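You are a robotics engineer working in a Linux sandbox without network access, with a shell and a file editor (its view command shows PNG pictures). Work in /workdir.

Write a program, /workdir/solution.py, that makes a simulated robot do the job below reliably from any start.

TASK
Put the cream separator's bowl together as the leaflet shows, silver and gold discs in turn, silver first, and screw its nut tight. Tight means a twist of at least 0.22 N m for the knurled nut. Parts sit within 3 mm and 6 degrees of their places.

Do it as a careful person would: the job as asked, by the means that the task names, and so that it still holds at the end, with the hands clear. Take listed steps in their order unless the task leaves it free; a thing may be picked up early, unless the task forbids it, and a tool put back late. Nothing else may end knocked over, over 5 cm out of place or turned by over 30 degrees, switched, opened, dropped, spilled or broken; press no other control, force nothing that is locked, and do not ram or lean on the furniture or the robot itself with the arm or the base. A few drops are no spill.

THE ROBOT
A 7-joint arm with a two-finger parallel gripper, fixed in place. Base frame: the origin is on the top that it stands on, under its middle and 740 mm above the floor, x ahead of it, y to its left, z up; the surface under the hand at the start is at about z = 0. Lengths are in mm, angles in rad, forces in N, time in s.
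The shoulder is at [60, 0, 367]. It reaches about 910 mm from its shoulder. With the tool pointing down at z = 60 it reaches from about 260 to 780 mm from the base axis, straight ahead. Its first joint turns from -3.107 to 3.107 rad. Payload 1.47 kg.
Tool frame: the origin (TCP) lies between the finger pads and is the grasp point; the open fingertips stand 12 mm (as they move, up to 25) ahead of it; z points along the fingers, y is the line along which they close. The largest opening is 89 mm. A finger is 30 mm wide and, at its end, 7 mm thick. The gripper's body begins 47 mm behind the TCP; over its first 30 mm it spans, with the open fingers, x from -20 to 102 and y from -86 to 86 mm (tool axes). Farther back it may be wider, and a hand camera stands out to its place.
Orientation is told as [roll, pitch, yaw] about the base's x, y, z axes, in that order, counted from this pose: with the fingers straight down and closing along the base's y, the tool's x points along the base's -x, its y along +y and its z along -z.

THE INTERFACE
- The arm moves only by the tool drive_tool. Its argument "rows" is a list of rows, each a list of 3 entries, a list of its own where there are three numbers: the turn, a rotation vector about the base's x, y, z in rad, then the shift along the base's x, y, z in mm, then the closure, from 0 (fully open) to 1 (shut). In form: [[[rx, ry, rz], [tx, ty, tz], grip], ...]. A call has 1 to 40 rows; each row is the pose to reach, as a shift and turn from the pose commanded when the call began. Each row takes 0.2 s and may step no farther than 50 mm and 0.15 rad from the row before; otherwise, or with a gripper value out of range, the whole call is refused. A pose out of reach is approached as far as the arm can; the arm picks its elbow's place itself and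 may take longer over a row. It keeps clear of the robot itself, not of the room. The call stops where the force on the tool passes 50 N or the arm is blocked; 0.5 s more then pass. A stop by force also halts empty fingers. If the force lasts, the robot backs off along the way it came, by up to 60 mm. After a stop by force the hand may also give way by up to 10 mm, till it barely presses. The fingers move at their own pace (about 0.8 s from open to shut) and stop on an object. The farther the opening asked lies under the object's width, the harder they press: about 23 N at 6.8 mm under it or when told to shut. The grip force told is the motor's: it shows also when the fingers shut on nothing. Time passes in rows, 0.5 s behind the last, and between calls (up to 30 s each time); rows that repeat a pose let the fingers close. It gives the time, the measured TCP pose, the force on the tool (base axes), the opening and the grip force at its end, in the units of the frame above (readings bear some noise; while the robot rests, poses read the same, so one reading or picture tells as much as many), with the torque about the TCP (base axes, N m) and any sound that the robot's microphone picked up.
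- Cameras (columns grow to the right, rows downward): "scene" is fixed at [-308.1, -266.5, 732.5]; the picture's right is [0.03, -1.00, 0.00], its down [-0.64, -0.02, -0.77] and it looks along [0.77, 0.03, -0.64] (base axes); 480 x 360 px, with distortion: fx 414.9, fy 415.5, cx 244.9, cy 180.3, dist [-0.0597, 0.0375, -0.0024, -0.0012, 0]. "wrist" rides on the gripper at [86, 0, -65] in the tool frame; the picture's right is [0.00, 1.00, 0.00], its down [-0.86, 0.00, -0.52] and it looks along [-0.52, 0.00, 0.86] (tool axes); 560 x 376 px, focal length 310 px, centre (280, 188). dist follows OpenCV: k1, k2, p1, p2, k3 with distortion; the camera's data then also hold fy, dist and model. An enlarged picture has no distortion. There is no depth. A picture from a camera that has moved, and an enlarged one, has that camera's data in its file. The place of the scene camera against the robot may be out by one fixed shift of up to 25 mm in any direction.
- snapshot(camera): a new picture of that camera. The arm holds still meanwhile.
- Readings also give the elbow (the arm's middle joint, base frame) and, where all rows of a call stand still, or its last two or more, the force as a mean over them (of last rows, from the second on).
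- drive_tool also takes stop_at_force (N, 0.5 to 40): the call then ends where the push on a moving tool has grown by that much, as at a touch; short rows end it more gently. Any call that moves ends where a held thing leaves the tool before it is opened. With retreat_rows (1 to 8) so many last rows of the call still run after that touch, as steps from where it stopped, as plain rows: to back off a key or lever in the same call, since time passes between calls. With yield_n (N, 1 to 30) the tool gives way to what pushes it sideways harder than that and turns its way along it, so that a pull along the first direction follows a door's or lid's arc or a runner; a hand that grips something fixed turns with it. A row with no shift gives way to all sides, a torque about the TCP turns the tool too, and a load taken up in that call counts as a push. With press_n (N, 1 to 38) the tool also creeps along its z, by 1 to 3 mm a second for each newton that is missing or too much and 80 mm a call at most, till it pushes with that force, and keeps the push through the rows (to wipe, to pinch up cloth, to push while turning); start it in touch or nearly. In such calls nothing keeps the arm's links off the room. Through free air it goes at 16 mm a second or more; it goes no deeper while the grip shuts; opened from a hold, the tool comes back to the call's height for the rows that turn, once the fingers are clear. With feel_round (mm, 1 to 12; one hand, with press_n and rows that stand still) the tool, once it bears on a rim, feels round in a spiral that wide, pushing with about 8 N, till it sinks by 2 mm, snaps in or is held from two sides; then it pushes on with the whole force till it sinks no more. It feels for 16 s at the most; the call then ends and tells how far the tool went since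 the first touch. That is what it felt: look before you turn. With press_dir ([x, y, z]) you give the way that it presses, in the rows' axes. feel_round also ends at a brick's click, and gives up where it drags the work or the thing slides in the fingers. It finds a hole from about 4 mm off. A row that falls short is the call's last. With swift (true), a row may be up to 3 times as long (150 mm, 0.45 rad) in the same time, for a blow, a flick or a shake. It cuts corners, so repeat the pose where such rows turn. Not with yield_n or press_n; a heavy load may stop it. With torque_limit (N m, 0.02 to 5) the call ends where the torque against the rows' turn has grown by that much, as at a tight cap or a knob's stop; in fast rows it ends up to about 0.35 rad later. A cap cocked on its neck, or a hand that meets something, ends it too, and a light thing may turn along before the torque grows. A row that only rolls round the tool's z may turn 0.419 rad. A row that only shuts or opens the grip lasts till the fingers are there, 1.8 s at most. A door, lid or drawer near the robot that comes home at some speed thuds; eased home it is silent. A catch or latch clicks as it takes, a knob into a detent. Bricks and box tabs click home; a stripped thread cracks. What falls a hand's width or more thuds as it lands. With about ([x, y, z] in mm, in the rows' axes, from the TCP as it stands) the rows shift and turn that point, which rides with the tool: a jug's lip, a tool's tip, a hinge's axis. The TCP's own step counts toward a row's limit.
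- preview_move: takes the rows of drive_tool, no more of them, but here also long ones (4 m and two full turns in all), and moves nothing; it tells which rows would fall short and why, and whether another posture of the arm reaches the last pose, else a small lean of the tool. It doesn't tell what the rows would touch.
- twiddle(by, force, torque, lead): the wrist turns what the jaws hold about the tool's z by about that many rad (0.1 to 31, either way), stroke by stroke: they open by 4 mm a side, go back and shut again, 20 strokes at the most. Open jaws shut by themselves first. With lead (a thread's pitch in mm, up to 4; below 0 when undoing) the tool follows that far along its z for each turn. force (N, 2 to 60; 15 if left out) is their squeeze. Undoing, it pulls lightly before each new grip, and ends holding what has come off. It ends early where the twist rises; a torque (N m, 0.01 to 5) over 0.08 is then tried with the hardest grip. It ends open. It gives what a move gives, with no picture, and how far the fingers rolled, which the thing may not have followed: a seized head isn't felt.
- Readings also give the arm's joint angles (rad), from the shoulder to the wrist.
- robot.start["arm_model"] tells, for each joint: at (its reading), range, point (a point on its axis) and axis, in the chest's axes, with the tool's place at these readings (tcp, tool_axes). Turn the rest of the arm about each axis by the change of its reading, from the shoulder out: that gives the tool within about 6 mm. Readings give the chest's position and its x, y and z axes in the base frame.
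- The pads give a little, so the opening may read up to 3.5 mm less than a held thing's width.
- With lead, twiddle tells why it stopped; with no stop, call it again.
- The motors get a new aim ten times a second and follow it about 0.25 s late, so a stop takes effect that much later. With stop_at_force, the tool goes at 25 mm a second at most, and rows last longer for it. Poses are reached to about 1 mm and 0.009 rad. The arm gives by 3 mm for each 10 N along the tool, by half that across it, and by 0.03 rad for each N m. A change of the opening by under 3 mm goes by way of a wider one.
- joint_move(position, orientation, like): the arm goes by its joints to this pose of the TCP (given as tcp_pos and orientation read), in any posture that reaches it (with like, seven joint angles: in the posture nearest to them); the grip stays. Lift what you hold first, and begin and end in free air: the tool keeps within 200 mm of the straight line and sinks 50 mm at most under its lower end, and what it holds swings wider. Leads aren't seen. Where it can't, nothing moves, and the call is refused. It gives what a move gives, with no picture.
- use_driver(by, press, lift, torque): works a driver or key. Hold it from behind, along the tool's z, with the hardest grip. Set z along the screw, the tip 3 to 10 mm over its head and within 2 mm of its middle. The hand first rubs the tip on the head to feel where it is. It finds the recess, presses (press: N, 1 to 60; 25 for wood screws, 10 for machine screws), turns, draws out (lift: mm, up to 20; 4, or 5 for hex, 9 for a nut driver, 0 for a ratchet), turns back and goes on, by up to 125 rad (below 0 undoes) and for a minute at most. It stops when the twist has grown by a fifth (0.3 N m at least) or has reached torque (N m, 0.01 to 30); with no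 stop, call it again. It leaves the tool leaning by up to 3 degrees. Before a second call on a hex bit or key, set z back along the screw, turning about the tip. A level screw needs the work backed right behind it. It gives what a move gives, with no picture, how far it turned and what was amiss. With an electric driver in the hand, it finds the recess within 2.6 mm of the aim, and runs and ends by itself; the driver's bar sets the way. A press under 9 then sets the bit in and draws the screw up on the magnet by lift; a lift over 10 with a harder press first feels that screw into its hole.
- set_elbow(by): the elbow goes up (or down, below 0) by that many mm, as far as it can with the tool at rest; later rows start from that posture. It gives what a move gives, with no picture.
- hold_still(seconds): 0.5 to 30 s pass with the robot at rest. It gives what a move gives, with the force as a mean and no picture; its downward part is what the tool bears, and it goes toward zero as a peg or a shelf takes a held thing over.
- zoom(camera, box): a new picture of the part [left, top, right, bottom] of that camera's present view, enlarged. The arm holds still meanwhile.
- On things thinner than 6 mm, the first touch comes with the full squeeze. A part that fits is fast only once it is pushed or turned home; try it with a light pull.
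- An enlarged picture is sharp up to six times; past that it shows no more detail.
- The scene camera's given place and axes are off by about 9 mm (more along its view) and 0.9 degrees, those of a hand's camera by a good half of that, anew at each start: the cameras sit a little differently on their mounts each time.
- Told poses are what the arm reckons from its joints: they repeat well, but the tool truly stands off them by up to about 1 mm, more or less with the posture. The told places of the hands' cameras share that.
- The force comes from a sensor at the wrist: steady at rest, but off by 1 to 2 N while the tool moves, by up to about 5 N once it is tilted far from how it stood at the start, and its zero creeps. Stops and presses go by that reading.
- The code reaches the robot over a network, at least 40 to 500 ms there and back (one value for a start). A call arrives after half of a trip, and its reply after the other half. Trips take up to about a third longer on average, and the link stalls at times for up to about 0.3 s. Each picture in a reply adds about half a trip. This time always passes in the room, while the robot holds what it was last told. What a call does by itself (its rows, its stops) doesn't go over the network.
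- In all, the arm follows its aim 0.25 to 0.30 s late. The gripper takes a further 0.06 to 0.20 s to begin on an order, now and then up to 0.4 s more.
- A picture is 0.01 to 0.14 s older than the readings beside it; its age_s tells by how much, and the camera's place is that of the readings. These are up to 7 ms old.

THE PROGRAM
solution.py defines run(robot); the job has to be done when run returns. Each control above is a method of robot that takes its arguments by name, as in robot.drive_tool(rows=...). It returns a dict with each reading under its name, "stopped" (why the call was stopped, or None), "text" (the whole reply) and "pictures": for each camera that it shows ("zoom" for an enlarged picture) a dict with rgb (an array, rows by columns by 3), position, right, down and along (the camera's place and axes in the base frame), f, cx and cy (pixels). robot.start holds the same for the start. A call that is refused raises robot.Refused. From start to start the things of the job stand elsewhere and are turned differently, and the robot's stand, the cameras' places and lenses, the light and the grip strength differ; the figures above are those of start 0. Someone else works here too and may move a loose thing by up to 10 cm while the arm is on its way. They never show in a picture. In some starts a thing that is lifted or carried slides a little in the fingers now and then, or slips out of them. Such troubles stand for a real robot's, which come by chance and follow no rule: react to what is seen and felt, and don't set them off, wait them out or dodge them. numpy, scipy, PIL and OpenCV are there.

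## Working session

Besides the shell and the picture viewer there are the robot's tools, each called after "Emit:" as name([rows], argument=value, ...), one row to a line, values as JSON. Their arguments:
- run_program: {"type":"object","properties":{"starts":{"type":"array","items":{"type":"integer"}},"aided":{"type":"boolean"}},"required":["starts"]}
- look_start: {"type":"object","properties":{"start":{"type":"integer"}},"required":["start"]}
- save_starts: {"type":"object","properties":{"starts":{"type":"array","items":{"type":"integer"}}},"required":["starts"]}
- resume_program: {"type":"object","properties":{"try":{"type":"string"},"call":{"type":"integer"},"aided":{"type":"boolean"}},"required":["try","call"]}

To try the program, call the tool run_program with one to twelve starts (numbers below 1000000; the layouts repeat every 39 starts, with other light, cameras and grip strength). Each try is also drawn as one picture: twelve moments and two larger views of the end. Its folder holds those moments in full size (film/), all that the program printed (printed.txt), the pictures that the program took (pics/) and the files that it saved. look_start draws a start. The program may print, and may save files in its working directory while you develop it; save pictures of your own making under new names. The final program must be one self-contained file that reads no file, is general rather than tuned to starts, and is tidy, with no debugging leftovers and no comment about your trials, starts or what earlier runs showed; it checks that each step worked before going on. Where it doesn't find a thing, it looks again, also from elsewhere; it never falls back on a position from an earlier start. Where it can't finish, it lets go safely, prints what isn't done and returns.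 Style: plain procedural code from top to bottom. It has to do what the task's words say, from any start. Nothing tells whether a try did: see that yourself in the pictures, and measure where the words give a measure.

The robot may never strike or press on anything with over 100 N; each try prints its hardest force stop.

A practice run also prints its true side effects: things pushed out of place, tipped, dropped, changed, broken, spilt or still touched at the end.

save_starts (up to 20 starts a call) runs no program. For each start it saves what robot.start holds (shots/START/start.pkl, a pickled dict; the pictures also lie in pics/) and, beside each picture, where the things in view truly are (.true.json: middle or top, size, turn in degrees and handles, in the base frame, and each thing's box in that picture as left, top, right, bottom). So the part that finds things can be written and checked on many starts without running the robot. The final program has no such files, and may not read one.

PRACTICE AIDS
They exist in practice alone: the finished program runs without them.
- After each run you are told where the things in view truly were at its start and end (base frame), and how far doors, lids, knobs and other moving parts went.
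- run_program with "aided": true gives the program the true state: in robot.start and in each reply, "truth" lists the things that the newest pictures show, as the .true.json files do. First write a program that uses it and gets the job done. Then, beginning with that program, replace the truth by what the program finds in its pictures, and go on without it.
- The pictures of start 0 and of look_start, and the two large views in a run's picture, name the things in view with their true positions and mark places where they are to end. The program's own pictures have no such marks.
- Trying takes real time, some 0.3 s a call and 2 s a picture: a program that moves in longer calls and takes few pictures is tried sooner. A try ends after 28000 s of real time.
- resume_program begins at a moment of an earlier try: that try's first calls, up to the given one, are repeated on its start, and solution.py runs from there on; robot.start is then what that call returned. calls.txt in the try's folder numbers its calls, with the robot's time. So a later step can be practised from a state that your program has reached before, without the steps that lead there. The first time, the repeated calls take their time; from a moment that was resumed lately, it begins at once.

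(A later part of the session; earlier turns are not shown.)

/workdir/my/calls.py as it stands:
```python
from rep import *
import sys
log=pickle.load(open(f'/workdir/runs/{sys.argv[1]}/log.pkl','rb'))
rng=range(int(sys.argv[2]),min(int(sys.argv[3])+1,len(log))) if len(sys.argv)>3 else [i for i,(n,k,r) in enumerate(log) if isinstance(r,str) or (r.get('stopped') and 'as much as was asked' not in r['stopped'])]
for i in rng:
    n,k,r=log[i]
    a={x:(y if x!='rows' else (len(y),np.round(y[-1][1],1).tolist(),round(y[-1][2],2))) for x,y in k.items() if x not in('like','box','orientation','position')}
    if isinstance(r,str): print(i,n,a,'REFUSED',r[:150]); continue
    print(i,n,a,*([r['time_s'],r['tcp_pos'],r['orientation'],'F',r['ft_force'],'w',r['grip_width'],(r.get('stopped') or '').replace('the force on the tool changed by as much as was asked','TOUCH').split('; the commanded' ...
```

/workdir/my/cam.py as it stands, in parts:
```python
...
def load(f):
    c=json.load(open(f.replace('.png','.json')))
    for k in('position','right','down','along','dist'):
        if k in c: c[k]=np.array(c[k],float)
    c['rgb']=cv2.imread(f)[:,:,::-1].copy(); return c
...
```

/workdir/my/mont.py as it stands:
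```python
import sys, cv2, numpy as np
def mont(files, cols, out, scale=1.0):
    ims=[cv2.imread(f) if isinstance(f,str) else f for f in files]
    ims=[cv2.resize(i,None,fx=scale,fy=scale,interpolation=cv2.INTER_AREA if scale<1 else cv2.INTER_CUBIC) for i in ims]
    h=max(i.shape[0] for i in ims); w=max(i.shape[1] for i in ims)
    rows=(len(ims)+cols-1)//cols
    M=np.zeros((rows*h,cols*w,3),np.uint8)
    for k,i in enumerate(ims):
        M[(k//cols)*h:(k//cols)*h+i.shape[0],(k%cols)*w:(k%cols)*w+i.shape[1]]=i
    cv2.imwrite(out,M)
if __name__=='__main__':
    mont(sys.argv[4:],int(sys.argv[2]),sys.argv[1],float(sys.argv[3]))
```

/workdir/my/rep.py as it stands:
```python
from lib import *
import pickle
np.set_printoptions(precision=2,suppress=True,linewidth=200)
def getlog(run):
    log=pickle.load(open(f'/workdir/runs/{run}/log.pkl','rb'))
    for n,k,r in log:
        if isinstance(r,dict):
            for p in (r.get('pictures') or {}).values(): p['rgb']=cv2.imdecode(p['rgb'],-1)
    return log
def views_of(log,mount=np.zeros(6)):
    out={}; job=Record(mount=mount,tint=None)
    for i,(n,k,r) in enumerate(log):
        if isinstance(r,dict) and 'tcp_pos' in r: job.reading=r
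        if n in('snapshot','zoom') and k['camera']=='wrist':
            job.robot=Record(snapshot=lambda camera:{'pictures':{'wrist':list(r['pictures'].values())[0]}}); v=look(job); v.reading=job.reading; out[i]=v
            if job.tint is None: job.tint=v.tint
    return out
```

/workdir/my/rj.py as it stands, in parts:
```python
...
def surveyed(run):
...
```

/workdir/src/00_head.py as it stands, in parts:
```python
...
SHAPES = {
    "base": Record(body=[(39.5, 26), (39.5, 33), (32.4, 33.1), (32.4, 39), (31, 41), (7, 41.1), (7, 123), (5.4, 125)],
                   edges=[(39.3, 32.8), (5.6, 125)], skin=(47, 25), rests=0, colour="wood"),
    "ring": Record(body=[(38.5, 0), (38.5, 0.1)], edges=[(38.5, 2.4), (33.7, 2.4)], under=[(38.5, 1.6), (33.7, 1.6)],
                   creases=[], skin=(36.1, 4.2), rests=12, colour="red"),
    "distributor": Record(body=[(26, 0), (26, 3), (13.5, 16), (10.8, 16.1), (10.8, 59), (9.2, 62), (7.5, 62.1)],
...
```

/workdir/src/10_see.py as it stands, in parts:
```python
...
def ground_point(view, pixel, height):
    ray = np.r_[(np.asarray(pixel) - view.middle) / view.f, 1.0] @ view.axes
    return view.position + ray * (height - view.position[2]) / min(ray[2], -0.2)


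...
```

Emit:
run_program(starts=[59,67,76,45,64,71,58,62,77,65])

```text
start 59: the program ran to its end; ended at 632 s after 319 calls; force stops 0; side effects: none; picture: runs/021_start59/film.png
truly, at the start (base frame, mm): silver disc middle [365.0, -66.0, 32.0], turned -49.0 degrees; gold disc middle [272.0, -87.0, 32.0], turned -49.0 degrees; silver disc middle [330.0, -155.0, 32.0], turned -49.0 degrees; gold disc middle [400.0, 24.0, 32.0], turned -49.0 degrees; silver disc middle [518.0, -112.0, 32.0], turned -49.0 degrees; gold disc middle [306.0, 2.0, 32.0], turned -49.0 degrees; silver disc middle [389.0, -223.0, 32.0], turned -49.0 degrees; gold disc middle [424.0, -134.0, 32.0], turned -49.0 degrees; silver disc middle [483.0, -202.0, 32.0], turned -49.0 degrees; gold disc middle [459.0, -44.0, 32.0], turned -49.0 degrees; sealing ring middle [682.0, -124.0, 14.0], turned -45.0 degrees; distributor middle [826.0, -213.0, 31.0], turned -38.0 degrees; necked disc middle [759.0, -324.0, 17.0], turned 83.0 degrees; bowl hood middle [596.0, -221.0, 41.0], turned -49.0 degrees; knurled nut middle [583.0, -435.0, 7.0], turned -38.0 degrees; drying board middle [395.0, -100.0, 22.0], turned -49.0 degrees
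truly, at the end (base frame, mm): sealing ring middle [551.0, -311.0, 35.0], turned -76.0 degrees; bowl hood middle [552.0, -310.0, 77.0], turned -59.0 degrees; knurled nut middle [552.0, -311.0, 125.0], turned -33.0 degrees; drying board middle [395.0, -100.0, 22.0], turned -49.0 degrees; ring rest middle [685.0, -122.0, 6.0], turned -46.0 degrees; separator leaflet middle [717.0, 63.0, 133.0], turned -44.0 degrees
[317] The bowl is together and its nut is tight.

start 67: the program ran to its end; ended at 690 s after 318 calls; force stops 0; side effects: none; picture: runs/021_start67/film.png
truly, at the start (base frame, mm): silver disc middle [314.0, -6.0, 32.0], turned -47.0 degrees; gold disc middle [221.0, -31.0, 32.0], turned -47.0 degrees; silver disc middle [282.0, -97.0, 32.0], turned -47.0 degrees; gold disc middle [346.0, 85.0, 32.0], turned -47.0 degrees; silver disc middle [468.0, -47.0, 32.0], turned -47.0 degrees; gold disc middle [253.0, 60.0, 32.0], turned -47.0 degrees; silver disc middle [344.0, -163.0, 32.0], turned -47.0 degrees; gold disc middle [375.0, -72.0, 32.0], turned -47.0 degrees; silver disc middle [437.0, -138.0, 32.0], turned -47.0 degrees; gold disc middle [407.0, 19.0, 32.0], turned -47.0 degrees; sealing ring middle [634.0, -104.0, 14.0], turned -43.0 degrees; distributor middle [811.0, -244.0, 31.0], turned -23.0 degrees; necked disc middle [650.0, -253.0, 17.0], turned -44.0 degrees; bowl hood middle [547.0, -176.0, 41.0], turned -61.0 degrees; knurled nut middle [468.0, 95.0, 7.0], turned -127.0 degrees; drying board middle [345.0, -39.0, 22.0], turned -47.0 degrees
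truly, at the end (base frame, mm): sealing ring middle [516.0, -276.0, 35.0], turned -84.0 degrees; bowl hood middle [516.0, -275.0, 77.0], turned -61.0 degrees; knurled nut middle [516.0, -276.0, 125.0], turned -148.0 degrees; ring rest middle [634.0, -105.0, 6.0], turned -43.0 degrees; drying board middle [345.0, -39.0, 22.0], turned -47.0 degrees; separator leaflet middle [669.0, 108.0, 133.0], turned -45.0 degrees
[316] The bowl is together and its nut is tight.

start 76: the program ran to its end; ended at 687 s after 302 calls; force stops 0; side effects: none; picture: runs/021_start76/film.png
truly, at the start (base frame, mm): silver disc middle [295.0, -73.0, 32.0], turned -44.0 degrees; gold disc middle [203.0, -102.0, 32.0], turned -44.0 degrees; silver disc middle [268.0, -165.0, 32.0], turned -44.0 degrees; gold disc middle [322.0, 20.0, 32.0], turned -44.0 degrees; silver disc middle [451.0, -106.0, 32.0], turned -44.0 degrees; gold disc middle [231.0, -10.0, 32.0], turned -44.0 degrees; silver disc middle [332.0, -228.0, 32.0], turned -44.0 degrees; gold disc middle [359.0, -135.0, 32.0], turned -44.0 degrees; silver disc middle [424.0, -198.0, 32.0], turned -44.0 degrees; gold disc middle [387.0, -43.0, 32.0], turned -44.0 degrees; sealing ring middle [730.0, -195.0, 14.0], turned -41.0 degrees; distributor middle [836.0, -294.0, 31.0], turned -89.0 degrees; necked disc middle [665.0, -344.0, 17.0], turned -150.0 degrees; bowl hood middle [594.0, -228.0, 41.0], turned -20.0 degrees; knurled nut middle [387.0, 69.0, 7.0], turned 81.0 degrees; drying board middle [327.0, -104.0, 22.0], turned -44.0 degrees
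truly, at the end (base frame, mm): sealing ring middle [552.0, -311.0, 35.0], turned -97.0 degrees; bowl hood middle [552.0, -311.0, 77.0], turned -30.0 degrees; knurled nut middle [552.0, -311.0, 125.0], turned 38.0 degrees; ring rest middle [728.0, -195.0, 6.0], turned -40.0 degrees; drying board middle [327.0, -104.0, 22.0], turned -44.0 degrees; separator leaflet middle [729.0, 54.0, 133.0], turned -44.0 degrees
[300] The bowl is together and its nut is tight.

start 45: the program ran to its end; ended at 2879 s after 1195 calls; force stops 0; side effects: none; picture: runs/021_start45/film.png
truly, at the start (base frame, mm): silver disc middle [415.0, 40.0, 32.0], turned -47.0 degrees; gold disc middle [323.0, 14.0, 32.0], turned -47.0 degrees; silver disc middle [385.0, -51.0, 32.0], turned -47.0 degrees; gold disc middle [446.0, 131.0, 32.0], turned -47.0 degrees; silver disc middle [570.0, 0.0, 32.0], turned -47.0 degrees; gold disc middle [354.0, 105.0, 32.0], turned -47.0 degrees; silver disc middle [446.0, -116.0, 32.0], turned -47.0 degrees; gold disc middle [477.0, -25.0, 32.0], turned -47.0 degrees; silver disc middle [539.0, -91.0, 32.0], turned -47.0 degrees; gold disc middle [508.0, 66.0, 32.0], turned -47.0 degrees; sealing ring middle [718.0, -88.0, 14.0], turned -45.0 degrees; distributor middle [772.0, -254.0, 31.0], turned -142.0 degrees; necked disc middle [712.0, -384.0, 17.0], turned 117.0 degrees; bowl hood middle [635.0, -167.0, 41.0], turned -60.0 degrees; knurled nut middle [317.0, -289.0, 7.0], turned 55.0 degrees; drying board middle [446.0, 7.0, 22.0], turned -47.0 degrees
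truly, at the end (base frame, mm): silver disc middle [588.0, -278.0, 93.0], turned -149.0 degrees; gold disc middle [323.0, 14.0, 32.0], turned -47.0 degrees; silver disc middle [439.0, -502.0, 8.0], turned 58.0 degrees; gold disc middle [446.0, 131.0, 32.0], turned -47.0 degrees; silver disc middle [568.0, 0.0, 35.0], turned -54.0 degrees; gold disc middle [354.0, 105.0, 32.0], turned -47.0 degrees; silver disc middle [489.0, -230.0, 8.0], turned -137.0 degrees; gold disc middle [477.0, -25.0, 32.0], turned -47.0 degrees; silver disc middle [443.0, -395.0, 8.0], turned -91.0 degrees; gold disc middle [508.0, 66.0, 32.0], turned -47.0 degrees; sealing ring middle [587.0, -276.0, 35.0], turned -80.0 degrees; distributor middle [587.0, -276.0, 72.0], turned 157.0 degrees; necked disc middle [712.0, -384.0, 17.0], turned 117.0 degrees; bowl hood middle [635.0, -167.0, 41.0], turned -60.0 degrees; knurled nut middle [317.0, -289.0, 7.0], turned 55.0 degrees
[1194] Stopped: the silver disc was not found. Not put on: silver disc, gold disc, silver disc, gold disc, silver disc, gold disc, silver disc, gold disc, silver disc, gold disc, necked disc, hood, nut.

start 64: the program ran to its end; ended at 735 s after 319 calls; force stops 0; side effects: none; picture: runs/021_start64/film.png
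truly, at the start (base frame, mm): silver disc middle [323.0, -61.0, 32.0], turned -31.0 degrees; gold disc middle [241.0, -110.0, 32.0], turned -31.0 degrees; silver disc middle [317.0, -157.0, 32.0], turned -31.0 degrees; gold disc middle [329.0, 35.0, 32.0], turned -31.0 degrees; silver disc middle [483.0, -59.0, 32.0], turned -31.0 degrees; gold disc middle [246.0, -14.0, 32.0], turned -31.0 degrees; silver disc middle [394.0, -204.0, 32.0], turned -31.0 degrees; gold disc middle [400.0, -108.0, 32.0], turned -31.0 degrees; silver disc middle [477.0, -155.0, 32.0], turned -31.0 degrees; gold disc middle [406.0, -12.0, 32.0], turned -31.0 degrees; sealing ring middle [664.0, -159.0, 14.0], turned -48.0 degrees; distributor middle [684.0, -313.0, 31.0], turned -149.0 degrees; necked disc middle [832.0, -243.0, 17.0], turned -108.0 degrees; bowl hood middle [743.0, -394.0, 41.0], turned -87.0 degrees; knurled nut middle [575.0, -2.0, 7.0], turned 133.0 degrees; drying board middle [362.0, -85.0, 22.0], turned -31.0 degrees
truly, at the end (base frame, mm): sealing ring middle [552.0, -310.0, 35.0], turned -77.0 degrees; bowl hood middle [552.0, -310.0, 77.0], turned -140.0 degrees; knurled nut middle [552.0, -311.0, 125.0], turned 116.0 degrees; ring rest middle [663.0, -160.0, 6.0], turned -49.0 degrees; drying board middle [362.0, -85.0, 22.0], turned -31.0 degrees; separator leaflet middle [721.0, 62.0, 133.0], turned -46.0 degrees
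[317] The bowl is together and its nut is tight.

start 71: the program ran to its end; ended at 675 s after 328 calls; force stops 0; side effects: none; picture: runs/021_start71/film.png
truly, at the start (base frame, mm): silver disc middle [341.0, -11.0, 32.0], turned -41.0 degrees; gold disc middle [252.0, -46.0, 32.0], turned -41.0 degrees; silver disc middle [319.0, -105.0, 32.0], turned -41.0 degrees; gold disc middle [363.0, 82.0, 32.0], turned -41.0 degrees; silver disc middle [499.0, -36.0, 32.0], turned -41.0 degrees; gold disc middle [273.0, 48.0, 32.0], turned -41.0 degrees; silver disc middle [387.0, -164.0, 32.0], turned -41.0 degrees; gold disc middle [409.0, -70.0, 32.0], turned -41.0 degrees; silver disc middle [477.0, -129.0, 32.0], turned -41.0 degrees; gold disc middle [431.0, 23.0, 32.0], turned -41.0 degrees; sealing ring middle [698.0, -78.0, 14.0], turned -47.0 degrees; distributor middle [856.0, -202.0, 31.0], turned -66.0 degrees; necked disc middle [683.0, -355.0, 17.0], turned 19.0 degrees; bowl hood middle [606.0, -145.0, 41.0], turned -35.0 degrees; knurled nut middle [535.0, 90.0, 7.0], turned 111.0 degrees; separator leaflet middle [720.0, 127.0, 133.0], turned -45.0 degrees
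truly, at the end (base frame, mm): sealing ring middle [551.0, -240.0, 35.0], turned -78.0 degrees; bowl hood middle [551.0, -241.0, 77.0], turned -46.0 degrees; knurled nut middle [552.0, -240.0, 125.0], turned 104.0 degrees; drying board middle [375.0, -41.0, 22.0], turned -41.0 degrees; ring rest middle [698.0, -78.0, 6.0], turned -48.0 degrees; separator leaflet middle [720.0, 127.0, 133.0], turned -45.0 degrees
[326] The bowl is together and its nut is tight.

start 58: the program ran to its end; ended at 675 s after 303 calls; force stops 1, the hardest at 50 N; side effects: none; picture: runs/021_start58/film.png
truly, at the start (base frame, mm): silver disc middle [405.0, 616.0, 32.0], turned -149.0 degrees; gold disc middle [401.0, 712.0, 32.0], turned -149.0 degrees; silver disc middle [323.0, 666.0, 32.0], turned -149.0 degrees; gold disc middle [487.0, 566.0, 32.0], turned -149.0 degrees; silver disc middle [332.0, 474.0, 32.0], turned -149.0 degrees; gold disc middle [483.0, 662.0, 32.0], turned -149.0 degrees; silver disc middle [246.0, 620.0, 32.0], turned -149.0 degrees; gold disc middle [328.0, 570.0, 32.0], turned -149.0 degrees; silver disc middle [250.0, 524.0, 32.0], turned -149.0 degrees; gold disc middle [410.0, 520.0, 32.0], turned -149.0 degrees; sealing ring middle [411.0, 287.0, 14.0], turned -139.0 degrees; distributor middle [276.0, 102.0, 31.0], turned -59.0 degrees; necked disc middle [110.0, 280.0, 17.0], turned -70.0 degrees; bowl hood middle [280.0, 323.0, 41.0], turned -140.0 degrees; knurled nut middle [178.0, 179.0, 7.0], turned 39.0 degrees; ring rest middle [411.0, 287.0, 6.0], turned -139.0 degrees
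truly, at the end (base frame, mm): sealing ring middle [183.0, 367.0, 35.0], turned -66.0 degrees; bowl hood middle [183.0, 368.0, 77.0], turned -119.0 degrees; knurled nut middle [184.0, 368.0, 125.0], turned 103.0 degrees; ring rest middle [413.0, 287.0, 6.0], turned -137.0 degrees; drying board middle [367.0, 593.0, 22.0], turned -149.0 degrees; separator leaflet middle [574.0, 212.0, 133.0], turned -135.0 degrees
[301] The bowl is together and its nut is tight.

start 62: the program ran to its end; ended at 670 s after 306 calls; force stops 0; side effects: none; picture: runs/021_start62/film.png
truly, at the start (base frame, mm): silver disc middle [347.0, 1.0, 32.0], turned -43.0 degrees; gold disc middle [257.0, -30.0, 32.0], turned -43.0 degrees; silver disc middle [322.0, -92.0, 32.0], turned -43.0 degrees; gold disc middle [372.0, 94.0, 32.0], turned -43.0 degrees; silver disc middle [504.0, -29.0, 32.0], turned -43.0 degrees; gold disc middle [282.0, 62.0, 32.0], turned -43.0 degrees; silver disc middle [388.0, -153.0, 32.0], turned -43.0 degrees; gold disc middle [413.0, -60.0, 32.0], turned -43.0 degrees; silver disc middle [479.0, -122.0, 32.0], turned -43.0 degrees; gold disc middle [438.0, 33.0, 32.0], turned -43.0 degrees; sealing ring middle [630.0, -169.0, 14.0], turned -53.0 degrees; distributor middle [818.0, -320.0, 31.0], turned 106.0 degrees; necked disc middle [686.0, -385.0, 17.0], turned 64.0 degrees; bowl hood middle [264.0, -305.0, 41.0], turned -75.0 degrees; knurled nut middle [501.0, 91.0, 7.0], turned 33.0 degrees; drying board middle [380.0, -30.0, 22.0], turned -43.0 degrees
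truly, at the end (base frame, mm): sealing ring middle [516.0, -276.0, 35.0], turned -77.0 degrees; bowl hood middle [516.0, -275.0, 77.0], turned -30.0 degrees; knurled nut middle [516.0, -276.0, 125.0], turned 127.0 degrees; ring rest middle [630.0, -168.0, 6.0], turned -53.0 degrees; drying board middle [380.0, -30.0, 22.0], turned -43.0 degrees; separator leaflet middle [696.0, 85.0, 133.0], turned -45.0 degrees
[304] The bowl is together and its nut is tight.

start 77: the program ran to its end; ended at 605 s after 307 calls; force stops 0; side effects: none; picture: runs/021_start77/film.png
truly, at the start (base frame, mm): silver disc middle [416.0, 77.0, 32.0], turned -49.0 degrees; gold disc middle [322.0, 56.0, 32.0], turned -49.0 degrees; silver disc middle [381.0, -12.0, 32.0], turned -49.0 degrees; gold disc middle [451.0, 167.0, 32.0], turned -49.0 degrees; silver disc middle [569.0, 31.0, 32.0], turned -49.0 degrees; gold disc middle [357.0, 145.0, 32.0], turned -49.0 degrees; silver disc middle [440.0, -80.0, 32.0], turned -49.0 degrees; gold disc middle [475.0, 9.0, 32.0], turned -49.0 degrees; silver disc middle [534.0, -59.0, 32.0], turned -49.0 degrees; gold disc middle [510.0, 99.0, 32.0], turned -49.0 degrees; sealing ring middle [682.0, -53.0, 14.0], turned -45.0 degrees; distributor middle [758.0, -144.0, 31.0], turned 87.0 degrees; necked disc middle [712.0, -303.0, 17.0], turned -73.0 degrees; bowl hood middle [615.0, -146.0, 41.0], turned -32.0 degrees; knurled nut middle [615.0, -315.0, 7.0], turned 43.0 degrees; drying board middle [446.0, 43.0, 22.0], turned -49.0 degrees
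truly, at the end (base frame, mm): sealing ring middle [551.0, -240.0, 35.0], turned -81.0 degrees; bowl hood middle [552.0, -240.0, 77.0], turned -42.0 degrees; knurled nut middle [552.0, -240.0, 125.0], turned 38.0 degrees; ring rest middle [683.0, -52.0, 6.0], turned -45.0 degrees; drying board middle [446.0, 43.0, 22.0], turned -49.0 degrees; separator leaflet middle [720.0, 127.0, 133.0], turned -45.0 degrees
[305] The bowl is together and its nut is tight.

start 65: the program ran to its end; ended at 695 s after 309 calls; force stops 0; side effects: none; picture: runs/021_start65/film.png
truly, at the start (base frame, mm): silver disc middle [390.0, -47.0, 32.0], turned -53.0 degrees; gold disc middle [295.0, -63.0, 32.0], turned -53.0 degrees; silver disc middle [350.0, -134.0, 32.0], turned -53.0 degrees; gold disc middle [430.0, 41.0, 32.0], turned -53.0 degrees; silver disc middle [539.0, -102.0, 32.0], turned -53.0 degrees; gold disc middle [335.0, 25.0, 32.0], turned -53.0 degrees; silver disc middle [404.0, -206.0, 32.0], turned -53.0 degrees; gold disc middle [444.0, -118.0, 32.0], turned -53.0 degrees; silver disc middle [499.0, -190.0, 32.0], turned -53.0 degrees; gold disc middle [485.0, -31.0, 32.0], turned -53.0 degrees; sealing ring middle [718.0, -88.0, 14.0], turned -45.0 degrees; distributor middle [848.0, -222.0, 31.0], turned 120.0 degrees; necked disc middle [730.0, -398.0, 17.0], turned 54.0 degrees; bowl hood middle [657.0, -208.0, 41.0], turned -133.0 degrees; knurled nut middle [548.0, 77.0, 7.0], turned 46.0 degrees; drying board middle [417.0, -83.0, 22.0], turned -53.0 degrees
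truly, at the end (base frame, mm): sealing ring middle [587.0, -275.0, 35.0], turned -77.0 degrees; bowl hood middle [586.0, -276.0, 77.0], turned -141.0 degrees; knurled nut middle [587.0, -276.0, 125.0], turned 30.0 degrees; drying board middle [417.0, -83.0, 22.0], turned -53.0 degrees; ring rest middle [717.0, -90.0, 6.0], turned -46.0 degrees; separator leaflet middle [756.0, 91.0, 133.0], turned -45.0 degrees
[307] The bowl is together and its nut is tight.
```

```bash
cd /workdir/my; head -90 ../runs/021_start45/out.txt | cut -c1-170; python sumr.py 021_start58
```

```text
[14] mount [ 6.5 -1.   4.9 -9.5 -3.2 10.4] base [ 587.  -278.4   -0. ] 15 38.4
[17] pick ring at [718.6 -89.6  12. ] cost 7.8 depth 0.0 grasp (2, -8, 6, 0.66) z [ 0.61  0.   -0.79]
[19]    close [-0.4 -0.   0. ] 0.68 shown 0.75
[21]    short 0.7 width 7.2 F [0.2, 0.2, 1.0]
[25]    held moved [-0.4  3.7  4.8] tilt [0.059 0.176 0.071] 0.74
[26]    spindle [-1.  2. -0.] 0.73
[29]    reached 48.0 of 47.5 F [-0.3, -0.4, 0.2] w 7.2 
[32]    seat [ 0.4  0.1 -1.5] tilt [-0.019  0.018] 0.86
[36] pick distributor at [ 772.1 -255.7   -0. ] cost 0.9 depth 0.0 grasp (50, 0, 10, 0.66) z [ 0.61  0.   -0.79]
[38]    close [-0.7 -0.3 -0. ] 0.82 shown 1.00
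[40]    short -0.0 width 21.9 F [-0.2, 0.1, 0.7]
[44]    held moved [-5.3  3.7  8.1] tilt [-0.018 -0.036 -0.013] 0.55
[45]    spindle [-0.9  2.6 -0. ] 0.55
[48]    reached 54.1 of 39.5 F [3.2, 0.8, -1.4] w 21.9 stopped in row 26: the force o
[49]    reached 40.9 of 39.5 F [2.4, 1.3, 1.1] w 21.9 
[52]    seat [-0.4  1.3 -0.2] tilt [-0.005 -0.028] 0.64
[55] pick silver disc at [539.2 -91.2  24.2] cost 4.0 depth 0.0 grasp (1, -6, 6, 0.66) z [ 0.61  0.   -0.79]
[57]    close [-1.3  0.6 -0. ] 0.99 shown 1.00
[59]    short -0.1 width 57.3 F [-0.1, -0.2, -0.1]
[63]    held moved [ 0.7  4.  -2.8] tilt [ 0.035 -0.15   0.043] 0.81
[64]    spindle [-0.9  1.9 -0. ] 0.53
[67]    reached 60.2 of 51.0 F [0.2, 0.4, 0.5] w 57.3 stopped in row 23: the force o
[68]    reached 60.1 of 51.0 F [-0.9, 1.0, 1.4] w 57.3 stopped in row 4: the force on
[69]    reached 60.1 of 51.0 F [-0.6, 1.0, 1.4] w 57.3 stopped in row 4: the force on
[72]    held moved [0.3 0.5 0.3] tilt [-0.008 -0.029 -0.001] 0.88
[73]    spindle [-0.5  2.3 -0. ] 0.63
[76]    reached 60.7 of 51.0 F [-0.5, 0.5, 0.9] w 57.3 stopped in row 24: the force o
[77]    reached 60.6 of 51.0 F [-0.3, 0.0, 1.3] w 57.3 stopped in row 4: the force on
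[78]    reached 60.7 of 51.0 F [-0.7, 0.7, 1.6] w 57.3 stopped in row 4: the force on
[81]    held moved [ 0.1  0.2 -0.1] tilt [-0.001 -0.005  0.   ] 0.91
[82]    spindle [-0.5  2.5 -0. ] 0.53
[85]    reached 61.0 of 51.0 F [-0.5, 0.5, 0.4] w 57.3 stopped in row 24: the force o
[86]    reached 61.0 of 51.0 F [-1.1, 0.0, 1.6] w 57.3 stopped in row 4: the force on
[87]    reached 60.8 of 51.0 F [-0.8, 0.3, 0.8] w 57.3 stopped in row 4: the force on
[91]    held moved [-0.2  0.2 -0.2] tilt [ 0.002 -0.005  0.003] 0.92
[91] set down at [ 440. -390.    0.] cost 33.2 z [ 0.64 -0.18 -0.75] axis [ 0.   -0.01  1.  ]
[93]    lowest 19.9 w 57.3 stopped in row 9: the force on the tool changed 
[93] LEFT silver disc [ 439. -390.   20.] 57.3 stopped in row 9: the force on the tool changed by as much as was asked; the commanded pose now lies on the row's line, as 
[103]    examine silver disc [ 439. -390.   24.] (array([ 443.9, -395.4,    9.9]), array([-0.01,  0.  ,  1.  ]), 0.55)
[111]    examine silver disc [ 435. -395.   23.] (array([ 447.2, -396.8,    9.8]), array([-0.03,  0.02,  1.  ]), 0.48)
[117]    way 195.0 7.0 [3.3]
[122]    examine silver disc [751. -56.  23.] (array([784.4, -41.3,  42.4]), array([-0.53, -0.85,  0.02]), 0.58)
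[128]    examine silver disc [784. -41.  42.] (array([819. , -84.7,  56.9]), array([-0.61, -0.74, -0.26]), 0.53)
[137]    examine silver disc [  96. -268.   23.] (array([  77.4, -255.1,   46.6]), array([0.66, 0.75, 0.03]), 0.27)
[144]    examine silver disc [679.  24.  23.] (array([675.1,  50.9,  49.1]), array([-0.59, -0.71,  0.38]), 0.63)
[150]    examine silver disc [675.  51.  49.] (array([671.3,  51.1,  42. ]), array([ 0.7 ,  0.71, -0.08]), 0.53)
[157]    examine silver disc [ 811. -107.   23.] (array([797. , -78.8,  38.6]), array([0.71, 0.7 , 0.05]), 0.52)
[164]    examine silver disc [797. -79.  39.] (array([770.2, -45.5,  32.5]), array([0.64, 0.77, 0.08]), 0.48)
[175]    examine silver disc [ 450. -373.   23.] (array([ 443.7, -396.3,    7.6]), array([-0.01,  0.01,  1.  ]), 0.54)
[184] REFUSED joint_move it found no way there; nothing moved
[186]    examine silver disc [  16. -169.   23.] None
[196]    examine silver disc [ 409. -650.   23.] (array([ 454.4, -696.4,   57.7]), array([-0.66,  0.67, -0.34]), 0.63)
[197]    way 33.1 10.5 [0.]
[204]    examine silver disc [ 454. -696.   58.] (array([ 478.2, -678.5,  125.9]), array([-0.58,  0.63, -0.52]), 0.67)
[204]    way 58.6 30.0 [6.3]
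[210] pick silver disc at [ 449.9 -115.6   24.2] cost 4.1 depth 0.0 grasp (1, -6, 6, 0.66) z [ 0.61  0.   -0.79]
[212]    close [ 2.3  1.7 -0. ] 0.94 shown 1.00
[214]    short 0.6 width 57.3 F [-0.9, -0.1, 0.0]
[218]    held moved [ 1.5  4.1 -1.8] tilt [-0.003 -0.181  0.019] 0.93
[219]    spindle [-0.1 -0.7 -0. ] 0.32
[222]    reached 109.8 of 51.0 F [-0.8, 0.7, -0.6] w 56.1 stopped in row 9: the force on
[223]    reached 97.5 of 51.0 F [-5.2, 3.2, 1.1] w 36.0 stopped in row 6: the held thi
[223] LEFT silver disc [ 584. -278.   98.] 36.0 stopped in row 6: the held thing left the tool; the commanded pose is now the measured one
[232]    examine silver disc [ 587. -278.   67.] (array([ 587.6, -275.9,   47.4]), array([-0.02,  0.02,  1.  ]), 0.52)
[240]    examine silver disc [ 489. -228.   23.] (array([ 488. , -230.3,   10.8]), array([ 0.16, -0.18,  0.97]), 0.36)
[246]    examine silver disc [ 444. -386.   23.] (array([ 446.7, -396.7,    9.1]), array([-0.12,  0.07,  0.99]), 0.39)
[248]    way 190.9 6.9 [3.2]
[253]    examine silver disc [751. -55.  23.] (array([784.4, -41.2,  42.5]), array([-0.54, -0.84,  0.01]), 0.61)
[259]    examine silver disc [784. -41.  43.] (array([772.8, -43.9,  59.1]), array([ 0.7 ,  0.7 , -0.11]), 0.55)
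[268]    examine silver disc [779. -79.  23.] (array([757.1, -34.5,  31.5]), array([0.65, 0.75, 0.14]), 0.48)
[275]    examine silver disc [757. -34.  31.] (array([763.7, -42.7,  62.2]), array([ 0.71,  0.7 , -0.02]), 0.59)
[286]    examine silver disc [  95. -267.   23.] (array([  77.1, -254.7,   44.3]), array([0.66, 0.75, 0.05]), 0.38)
[293]    examine silver disc [622.  80.  23.] (array([622.5,  94.7,  47.7]), array([0.71, 0.71, 0.02]), 0.62)
[297]    way 212.7 8.6 [0.2]
[302]    examine silver disc [692.   8.  23.] (array([680.3,  53.8,  48.2]), array([-0.57, -0.73,  0.37]), 0.53)
[308]    examine silver disc [680.  54.  48.] (array([670.7,  53.2,  44.7]), array([-0.7 , -0.72,  0.06]), 0.59)
[319] REFUSED joint_move it found no way there; nothing moved
[321]    examine silver disc [  18. -170.   23.] None
[331]    examine silver disc [ 409. -649.   23.] (array([ 454.3, -697.6,   54.5]), array([-0.65,  0.68, -0.34]), 0.63)
[332]    way 36.1 11.4 [0.]
[339]    examine silver disc [ 454. -698.   54.] (array([ 483.8, -668.1,  132. ]), array([ 0.61, -0.64,  0.48]), 0.78)
[342] pick silver disc at [ 478.8 -662.9  128. ] cost 7.7 depth 0.0 grasp (1, 0, 9, 1.4) z [ 0.35  0.52 -0.78]
[345]    close [-0.   0.1 -0.2] 0.16 shown 0.90
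[355]    examine silver disc [ 484. -668.   24.] (array([ 439.8, -624.4,   57.8]), array([0.68, 0.73, 0.11]), 0.36)
[363]    examine silver disc [ 435. -405.   23.] (array([ 440.3, -395.5,   20.3]), array([ 0.5 , -0.06, -0.87]), 0.38)
[369]    examine silver disc [ 479. -249.   23.] (array([ 488.6, -230.8,    9.1]), array([ 0.04, -0.21,  0.98]), 0.44)
[380]    examine silver disc [788. -90.  23.] (array([769. , -51.8,  44.5]), array([0.71, 0.7 , 0.06]), 0.43)
[387]    examine silver disc [769. -52.  45.] (array([760.4, -34.1,  30.9]), array([0.74, 0.67, 0.03]), 0.57)
[396]    examine silver disc [ 483. -216.   23.] (array([ 489.7, -231.1,    6.9]), array([0.08, 0.03, 1.  ]), 0.52)
[403]    examine silver disc [  96. -268.   23.] (array([ 129.4, -307.4,   28.6]), array([-0.71, -0.69, -0.15]), 0.23)
== 021_start58 [10] mount [ 2.5  3.1 -3.7 -0.3 -0.7 -2. ] base [184.4 367.7  -0. ] 15 22.7
   [33] pick distributor at [276.7 102.8  -0. ] cost 3.5 depth 0.
   [48]    seat [-0.2  0.8  0.7] tilt [-0.01  -0.012] 0.52
   [278] pick nut at [178.7 178.7   0. ] cost 24.1 depth 0.0 grasp (9, 0, 5.5, 0.0) z [ 0.  0. -1.]
   [291]    pull [183.6, 365.8, 159.7] [0.6, 0.4, -0.5] 
   [294]    nut on [182.5, 367.4, 151.6] [184.6 366.4 126.6] [-0.6, 1.2, 3.7] 32.3 
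   OK
```

View /workdir/runs/021_start45/film.png

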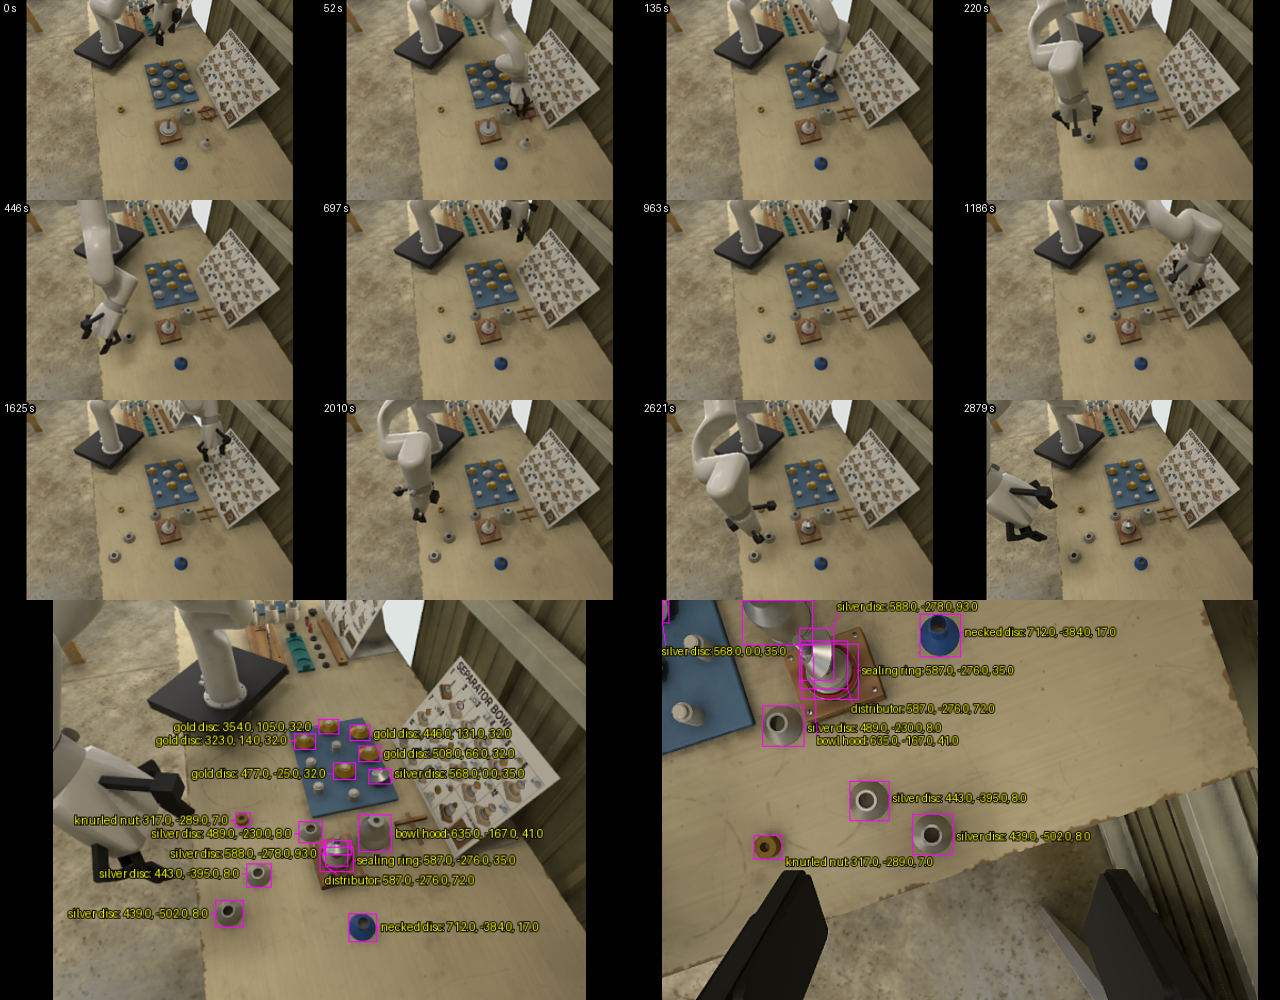

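```bash
cd /workdir/my; cat > t9.py <<'E'
import glob,re,sys,numpy as np
def nums(s): return [float(x) for x in re.findall(r'-?\d+\.?\d*(?:e-?\d+)?',s)]
for d in sorted(d for a in sys.argv[1:] for d in glob.glob(f'/workdir/runs/{a}*')):
    L=[l.split('] ',1)[-1].strip() for l in open(d+'/out.txt')]
    H=[];S=[];C=[];k='';first=False
    for l in L:
        if l.startswith('pick'): k=l; first='(1, -6, 6, 0.66)' in l
        if l.startswith('held') and first: H.append(nums(l))
        if l.startswith('close') and first: C.append(nums(l)[:2])
        if l.startswith('spindle') and first: S.append(nums(l)); first=False
    m=[l for l in open(d+'/out.txt') if 'mount' in l][0]
    f=lambda a:np.median(a,axis=0).round(2).tolist()
    print(d[-11:],m.split(']')[0][1:],'held',f(H),'spindle',f(S)[:2],'close',f(C))
E
python t9.py 019 020 021; python calls.py 021_start58 276 290 | cut -c1-220; cat replay.py; cat lib.py
```

```text
019_start18 10 held [0.55, 0.3, -1.2, 0.01, 0.01, 0.01, 0.92] spindle [0.4, -1.45] close [0.45, -0.7]
019_start19 10 held [0.55, 0.6, -0.25, -0.0, -0.01, -0.0, 0.96] spindle [-0.4, 0.15] close [-0.15, -0.1]
019_start20 12 held [0.25, -0.1, 0.3, 0.0, 0.0, 0.0, 0.94] spindle [0.35, 0.1] close [0.1, 0.0]
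019_start21 10 held [1.1, 0.1, -0.65, 0.0, -0.01, 0.0, 0.96] spindle [-0.6, -0.4] close [-0.25, -0.1]
019_start22 12 held [0.95, 0.85, -1.0, 0.0, -0.01, 0.0, 0.94] spindle [-1.15, -0.5] close [-0.4, -0.15]
019_start23 18 held [0.9, 0.35, -0.95, 0.01, -0.01, 0.01, 0.92] spindle [0.05, 0.25] close [0.05, 0.05]
019_start25 12 held [1.4, -0.2, -0.4, 0.0, 0.01, 0.0, 0.98] spindle [-1.4, -0.5] close [-0.5, -0.2]
019_start26 12 held [0.7, 1.5, -0.65, 0.0, -0.02, 0.0, 0.94] spindle [-0.3, 0.65] close [0.2, 0.3]
020_start27 10 held [1.6, 0.7, -1.7, 0.0, -0.0, 0.0, 0.93] spindle [0.05, -0.25] close [-0.25, -0.2]
020_start28 13 held [0.6, 1.0, -0.5, 0.0, -0.01, 0.0, 0.97] spindle [-0.6, 0.2] close [0.0, 0.1]
020_start29 10 held [1.05, 1.0, -0.3, 0.01, -0.01, 0.01, 0.94] spindle [-0.2, 0.85] close [-0.1, 0.4]
020_start30 10 held [0.9, -0.75, -0.85, 0.0, 0.01, 0.0, 0.86] spindle [0.25, -1.75] close [-0.55, -0.3]
020_start31 10 held [-0.95, -1.65, 0.65, 0.0, 0.02, 0.0, 0.86] spindle [-0.25, -0.1] close [-0.4, -0.1]
020_start32 12 held [-0.45, 0.9, 0.6, 0.0, -0.01, 0.0, 0.94] spindle [-0.15, 0.7] close [-0.15, 0.1]
020_start33 10 held [0.7, 0.45, -1.0, 0.0, 0.01, 0.0, 0.98] spindle [0.0, -0.15] close [0.1, -0.15]
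020_start35 14 held [1.05, 0.5, -0.5, 0.0, -0.01, 0.0, 0.99] spindle [0.8, 0.6] close [0.0, 0.2]
020_start37 16 held [1.25, 0.5, -0.55, 0.0, -0.01, 0.0, 0.8] spindle [-0.05, -0.7] close [-0.3, 0.1]
020_start38 10 held [0.8, 1.55, -0.4, 0.0, -0.01, 0.0, 0.9] spindle [-0.9, 0.25] close [-0.45, 0.0]
021_start45 14 held [1.45, 3.85, -1.8, 0.01, -0.19, 0.03, 0.84] spindle [-0.55, 0.45] close [0.1, 1.0]
021_start58 10 held [1.15, 0.2, -0.4, -0.01, -0.01, -0.0, 0.86] spindle [-0.05, -0.4] close [-0.25, 0.0]
021_start59 12 held [0.1, 1.55, -0.8, 0.02, -0.01, 0.02, 0.88] spindle [1.0, 0.6] close [-0.05, 0.1]
021_start62 18 held [0.3, 1.05, -0.45, 0.0, -0.01, 0.0, 0.95] spindle [0.2, 0.0] close [0.15, 0.05]
021_start64 11 held [-0.1, 1.55, -0.3, 0.0, -0.01, 0.0, 0.94] spindle [-0.4, -0.05] close [-0.1, 0.15]
021_start65 10 held [0.25, 0.6, 0.2, -0.0, -0.0, -0.0, 0.74] spindle [0.45, -0.4] close [0.1, -0.1]
021_start67 12 held [0.6, 0.75, -0.7, 0.01, -0.0, 0.01, 0.92] spindle [-0.8, 0.15] close [-0.2, -0.05]
021_start71 16 held [1.0, 1.15, -0.35, -0.0, -0.01, -0.0, 0.86] spindle [0.85, -0.7] close [0.5, -0.3]
021_start76 12 held [0.25, 2.35, -1.05, 0.0, -0.02, 0.0, 0.93] spindle [-0.05, 1.3] close [0.0, 0.85]
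021_start77 10 held [1.35, -0.95, -1.4, -0.0, 0.01, -0.0, 0.86] spindle [0.75, 0.05] close [0.5, 0.1]
276 joint_move {} 490.2 [178.3, 177.7, 213.1] [-0.002, -0.003, -2.943] F [0.6, -0.1, 0.5] w 54.8  
277 drive_tool {'rows': (2, [0.0, 0.0, 0.0], 0.38)} 491.4 [178.2, 177.8, 213.2] [0.0, -0.003, -2.943] F [0.7, 0.5, 0.2] w 54.8  
278 snapshot {'camera': 'wrist'} 
279 drive_tool {'rows': (6, [0.5, 0.9, -143.9], 0.38)} 494.0 [179.3, 179.4, 69.0] [0.0, 0.002, -2.942] F [1.1, 0.3, 0.1] w 54.8  
280 snapshot {'camera': 'wrist'} 
281 drive_tool {'rows': (11, [-1.5, -1.4, -41.7], 0.38), 'stop_at_force': 4} 497.4 [177.3, 177.7, 26.7] [0.0, 0.002, -2.942] F [1.0, 0.5, 0.5] w 54.8  
282 drive_tool {'rows': (2, [0.0, 0.0, 0.0], 1.0)} 499.0 [177.3, 177.7, 26.8] [0.0, 0.002, -2.942] F [0.7, 0.7, 0.6] w 33.7  
283 drive_tool {'rows': (6, [0.0, 0.0, 25.0], 1.0), 'stop_at_force': 12} 501.0 [176.8, 178.0, 52.2] [0.0, 0.002, -2.942] F [1.0, 0.4, -0.5] w 33.7  
284 drive_tool {'rows': (7, [4.5, -0.3, 116.7], 1.0)} 503.2 [181.8, 177.7, 169.0] [0.0, 0.002, -2.942] F [0.7, 0.6, -0.7] w 33.7  
285 drive_tool {'rows': (9, [-15.6, 148.5, -0.2], 1.0)} 505.8 [165.7, 326.1, 168.5] [-0.002, 0.003, -1.985] F [1.0, 0.2, -0.6] w 33.7  
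286 snapshot {'camera': 'wrist'} 
287 zoom {'camera': 'wrist'} 
288 drive_tool {'rows': (4, [16.5, 40.3, -9.4], 1.0)} 508.2 [182.8, 366.5, 159.7] [-0.002, 0.003, -1.985] F [0.7, 0.4, -0.4] w 33.7  
289 drive_tool {'rows': (2, [-0.6, -0.1, -3.6], 1.0)} 509.4 [181.5, 366.2, 155.5] [-0.002, 0.003, -1.985] F [1.1, 0.5, -0.5] w 33.7  
290 drive_tool {'rows': (9, [0.0, 0.0, -14.0], 1.0), 'stop_at_force': 6} 510.7 [183.2, 366.0, 153.9] [0.004, 0.009, -1.986] F [0.5, 1.3, -0.6] w 33.2 stopped in row 3: the force on the tool passed its limit at 50 N (the 
"""Replay a logged try offline (open loop) with hooks on fit_part."""
import lib
from rep import *
G=lib.__dict__
class End(Exception): pass
class Fake:
    def __init__(s,log): s.log,s.i,s.start=log,0,log[0][2]
    class Refused(Exception): pass
    def __getattr__(s,name):
        def call(**k):
            s.i+=1
            if s.i>=len(s.log) or s.log[s.i][0]!=name: raise End(f'{s.i} {name}')
            r=s.log[s.i][2]
            if isinstance(r,str): raise s.Refused(r)
            return r
        return call
def crop(v,parts,centre,mm,size=420,gamma=.8):
    c=project(v,centre); sc=size/(mm*v.f[0]/((centre-v.position)@v.axes[2])); h=size/2/sc
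    A=np.float32([[sc,0,-(c[0]-h)*sc],[0,sc,-(c[1]-h)*sc]])
    im=cv2.warpAffine(v.rgb[:,:,::-1]*(.7+.3*v.clear[...,None]),A,(size,size),flags=cv2.INTER_CUBIC)
    im=((im.clip(0,255)/255)**gamma*255).astype(np.uint8)
    for p,others,circles in parts:
        pts=outline(v,p,others,circles)[0]
        if len(pts):
          for u in project(v,p.foot+pts@frame_of(p.axis).T): cv2.circle(im,tuple((A@np.r_[u,1]*16).round().astype(int)),16,(0,0,255),-1,cv2.LINE_AA,4)
    return im
def replay(run,quiet=True):
    log=getlog(run); f=Fake(log); fits=[]; orig=G['fit_part']
    def hook(view,guess,freedom=(50,50,.01,1e-4),reaches=(4,2.5,1.2,.8),others=(),circles=None):
        p=orig(view,guess,freedom,reaches,others,circles)
        fits.append(Record(i=f.i,view=view,guess=Record(**vars(guess)),part=Record(**vars(p)),others=list(others),circles=circles,caller=sys._getframe(1).f_code.co_name)); return p
    G['fit_part']=hook
    if quiet: G['print']=lambda *a,**k:None
    try: G['run'](f)
    except (End,G['Trouble']) as e: print('end',repr(e))
    G['fit_part']=orig
    return log,fits
import glob,sys
sys.path.insert(0,'/workdir/my')
for f in sorted(glob.glob('/workdir/src/[0-9]*.py')): exec(compile(open(f).read(),f,'exec'))
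NAMES={'sealing ring':'ring','bowl hood':'hood','knurled nut':'nut'}
def drawp(view,parts,sc=2,gamma=0.75,circles=None):
    im=cv2.resize(view.rgb[:,:,::-1],None,fx=sc,fy=sc,interpolation=cv2.INTER_CUBIC)
    im=np.clip((np.clip(im,0,255)/255.)**gamma*255,0,255).astype(np.uint8)
    for p in parts:
        pts=outline(view,p,circles=circles)[0]
        if not len(pts): continue
        uv=project(view,p.foot+pts@frame_of(p.axis).T)
        for u,v in uv: cv2.circle(im,(int(((u+.5)*sc-.5)*16),int(((v+.5)*sc-.5)*16)),14,(0,0,255),-1,cv2.LINE_AA,4)
        cv2.putText(im,f"{p.kind[:4]} {getattr(p,'support',0):.2f}",tuple((uv.mean(0)*sc).astype(int)),0,.45,(0,255,0),1)
    return im
```

```bash
cd /workdir/my; cat > t10.py <<'E'
from rj import *
import sys
cal=lib.calibrate; rec=[]
def hook(job,views,groups):
    cal(job,views,groups); rec.append((job.mount.copy(),list(views),groups))
lib.calibrate=hook
log,job,views=surveyed(sys.argv[1])
for m,vs,gs in rec: print((m*[1,1,1,1e3,1e3,1e3]).round(1),len(vs),len(gs),sum(map(len,gs)))
for v in views: print(v.position.round(),v.axes[0].round(2),v.axes[2].round(2))
m,vs,gs=rec[-1]
for g in gs:
    P=np.array([ground_point(p.view,p.pixel,SHAPES[p.kind].rests+p.level) for p in g]); 
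    print(g[0].kind,P.mean(0)[:2].round(1),[(vs.index(p.view) if 0 else [v is p.view for v in vs].index(True),*(q-P.mean(0))[:2].round(1).tolist()) for p,q in zip(g,P)])
mont([np.clip(v.rgb[:,:,::-1],0,255).astype(np.uint8) for v in views],3,'m1.png',1)
E
python t10.py 021_start45; python - <<'E'
import pickle
L=pickle.load(open('/workdir/runs/021_start58/log.pkl','rb')); print(L[290][2]['text'][:900])
E
```

```text
[ 2.9 -1.1  7.6 -8.6  3.9 -0.6] 3 13 38
[ 2.9 -1.1  7.6 -8.6  3.9 -0.6] 3 13 38
[ 4.7 -1.1  2.9 -8.9  0.5 -0.3] 4 14 53
[ 4.7 -1.1  2.9 -8.9  0.5 -0.3] 4 14 53
[  4.4  -3.5   4.5 -13.9   0.9   1.2] 5 14 56
[  4.4  -3.5   4.5 -13.9   0.9   1.2] 5 14 56
[ 6.5 -1.   4.9 -9.5 -3.2 10.4] 6 16 68
[ 6.5 -1.   4.9 -9.5 -3.2 10.4] 6 16 68
[546. -14. 515.] [ 0.95 -0.3  -0.  ] [-0.01 -0.01 -1.  ]
[535. -17. 515.] [-0.92 -0.39  0.  ] [-0.    0.01 -1.  ]
[454. -15. 475.] [-0.92 -0.39  0.  ] [-0.    0.01 -1.  ]
[452. -75. 515.] [-0.91 -0.41 -0.  ] [-0.    0.01 -1.  ]
[ 588. -285.  315.] [-0.55 -0.83  0.  ] [-0.01  0.01 -1.  ]
[ 588. -286.  515.] [-0.55 -0.83 -0.  ] [-0.01  0.01 -1.  ]
[719. -99. 515.] [-0.24 -0.97 -0.  ] [-0.01  0.01 -1.  ]
gold disc [478.4 -27.7] [(2, 0.0, -0.1), (3, 0.2, -0.6), (1, -0.1, 0.9), (5, -0.4, -0.5), (0, 0.3, 0.2)]
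silver disc [ 447.1 -118.6] [(3, 0.1, -0.6), (2, 0.1, -0.2), (1, -0.1, 1.0), (0, 0.3, 0.1), (5, -0.4, -0.2)]
silver disc [539.9 -93.4] [(1, -0.2, 0.8), (2, 0.2, -0.3), (0, 0.1, 0.4), (3, 0.3, -0.7), (5, -0.4, -0.2)]
silver disc [385.8 -53. ] [(3, 0.1, -0.5), (2, 0.0, -0.0), (1, 0.0, 1.0), (0, 0.1, -0.1), (5, -0.3, -0.4)]
ring [719.  -91.8] [(4, -0.0, 1.4), (0, -1.3, 0.6), (1, 0.3, 0.2), (5, -1.2, -0.3), (2, 1.6, -0.8), (3, 0.7, -1.1)]
hood [ 635.1 -170.4] [(1, -0.4, 0.4), (4, 0.5, 0.2), (5, -0.5, -0.2), (2, 0.4, -0.6), (0, 0.0, 1.0), (3, 0.0, -0.8)]
nut [ 317.1 -290.3] [(3, -0.1, -0.7), (1, 0.4, 1.4), (2, 0.4, -0.0), (5, -0.7, -0.6)]
silver disc [417.1  37.9] [(2, -0.1, -0.2), (1, -0.1, 0.9), (0, 0.1, -0.2), (3, 0.1, -0.5)]
silver disc [571.3  -2.4] [(1, -0.2, 0.8), (2, 0.2, -0.3), (0, -0.4, 0.0), (3, 0.4, -0.5)]
gold disc [324.7  12.6] [(2, -0.1, -0.1), (3, -0.0, -0.5), (0, -0.0, -0.3), (1, 0.2, 1.0)]
gold disc [509.7  63.2] [(0, -0.0, -0.4), (1, -0.1, 1.0), (2, -0.0, -0.1), (3, 0.2, -0.5)]
gold disc [356.1 103.2] [(2, -0.2, -0.1), (3, -0.0, -0.5), (0, 0.1, -0.4), (1, 0.2, 1.0)]
gold disc [448.4 128.6] [(1, -0.1, 1.0), (0, 0.1, -0.7), (3, 0.3, -0.4), (2, -0.2, 0.1)]
base [ 586.9 -278.8] [(4, 0.7, 0.7), (5, -0.9, 0.1), (3, -0.1, -1.4), (0, 0.3, 0.5)]
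necked disc [ 711.  -386.5] [(5, -0.5, -0.6), (4, 0.5, 0.6)]
distributor [ 771.5 -257. ] [(4, 0.2, 0.4), (5, -0.2, -0.4)]
time_s: 510.7
tcp_pos: [183.2, 366.0, 153.9]
orientation: [0.004, 0.009, -1.986]
ft_force: [0.5, 1.3, -0.6]
moment: [-0.04, 0.16, 0.0]
grip_width: 33.2
grasp_force: 27.9
joint angles: [1.272, 0.054, -0.024, 2.557, -0.007, 0.522, 0.098]
elbow: [81.1, 65.0, 657.1]
joints allow a turn about the tool's z of: [2.967, -3.142]
chest position: [-0.1, 0.0, 366.9]
chest axes: [[1.0, 0.0, 0.0], [0.0, 1.0, 0.0], [0.0, 0.0, 1.0]]
stops so far: 1, the hardest at 50 N
stopped in row 3: the force on the tool passed its limit at 50 N (the readings are from after the stop); the commanded pose is now the measured one
```

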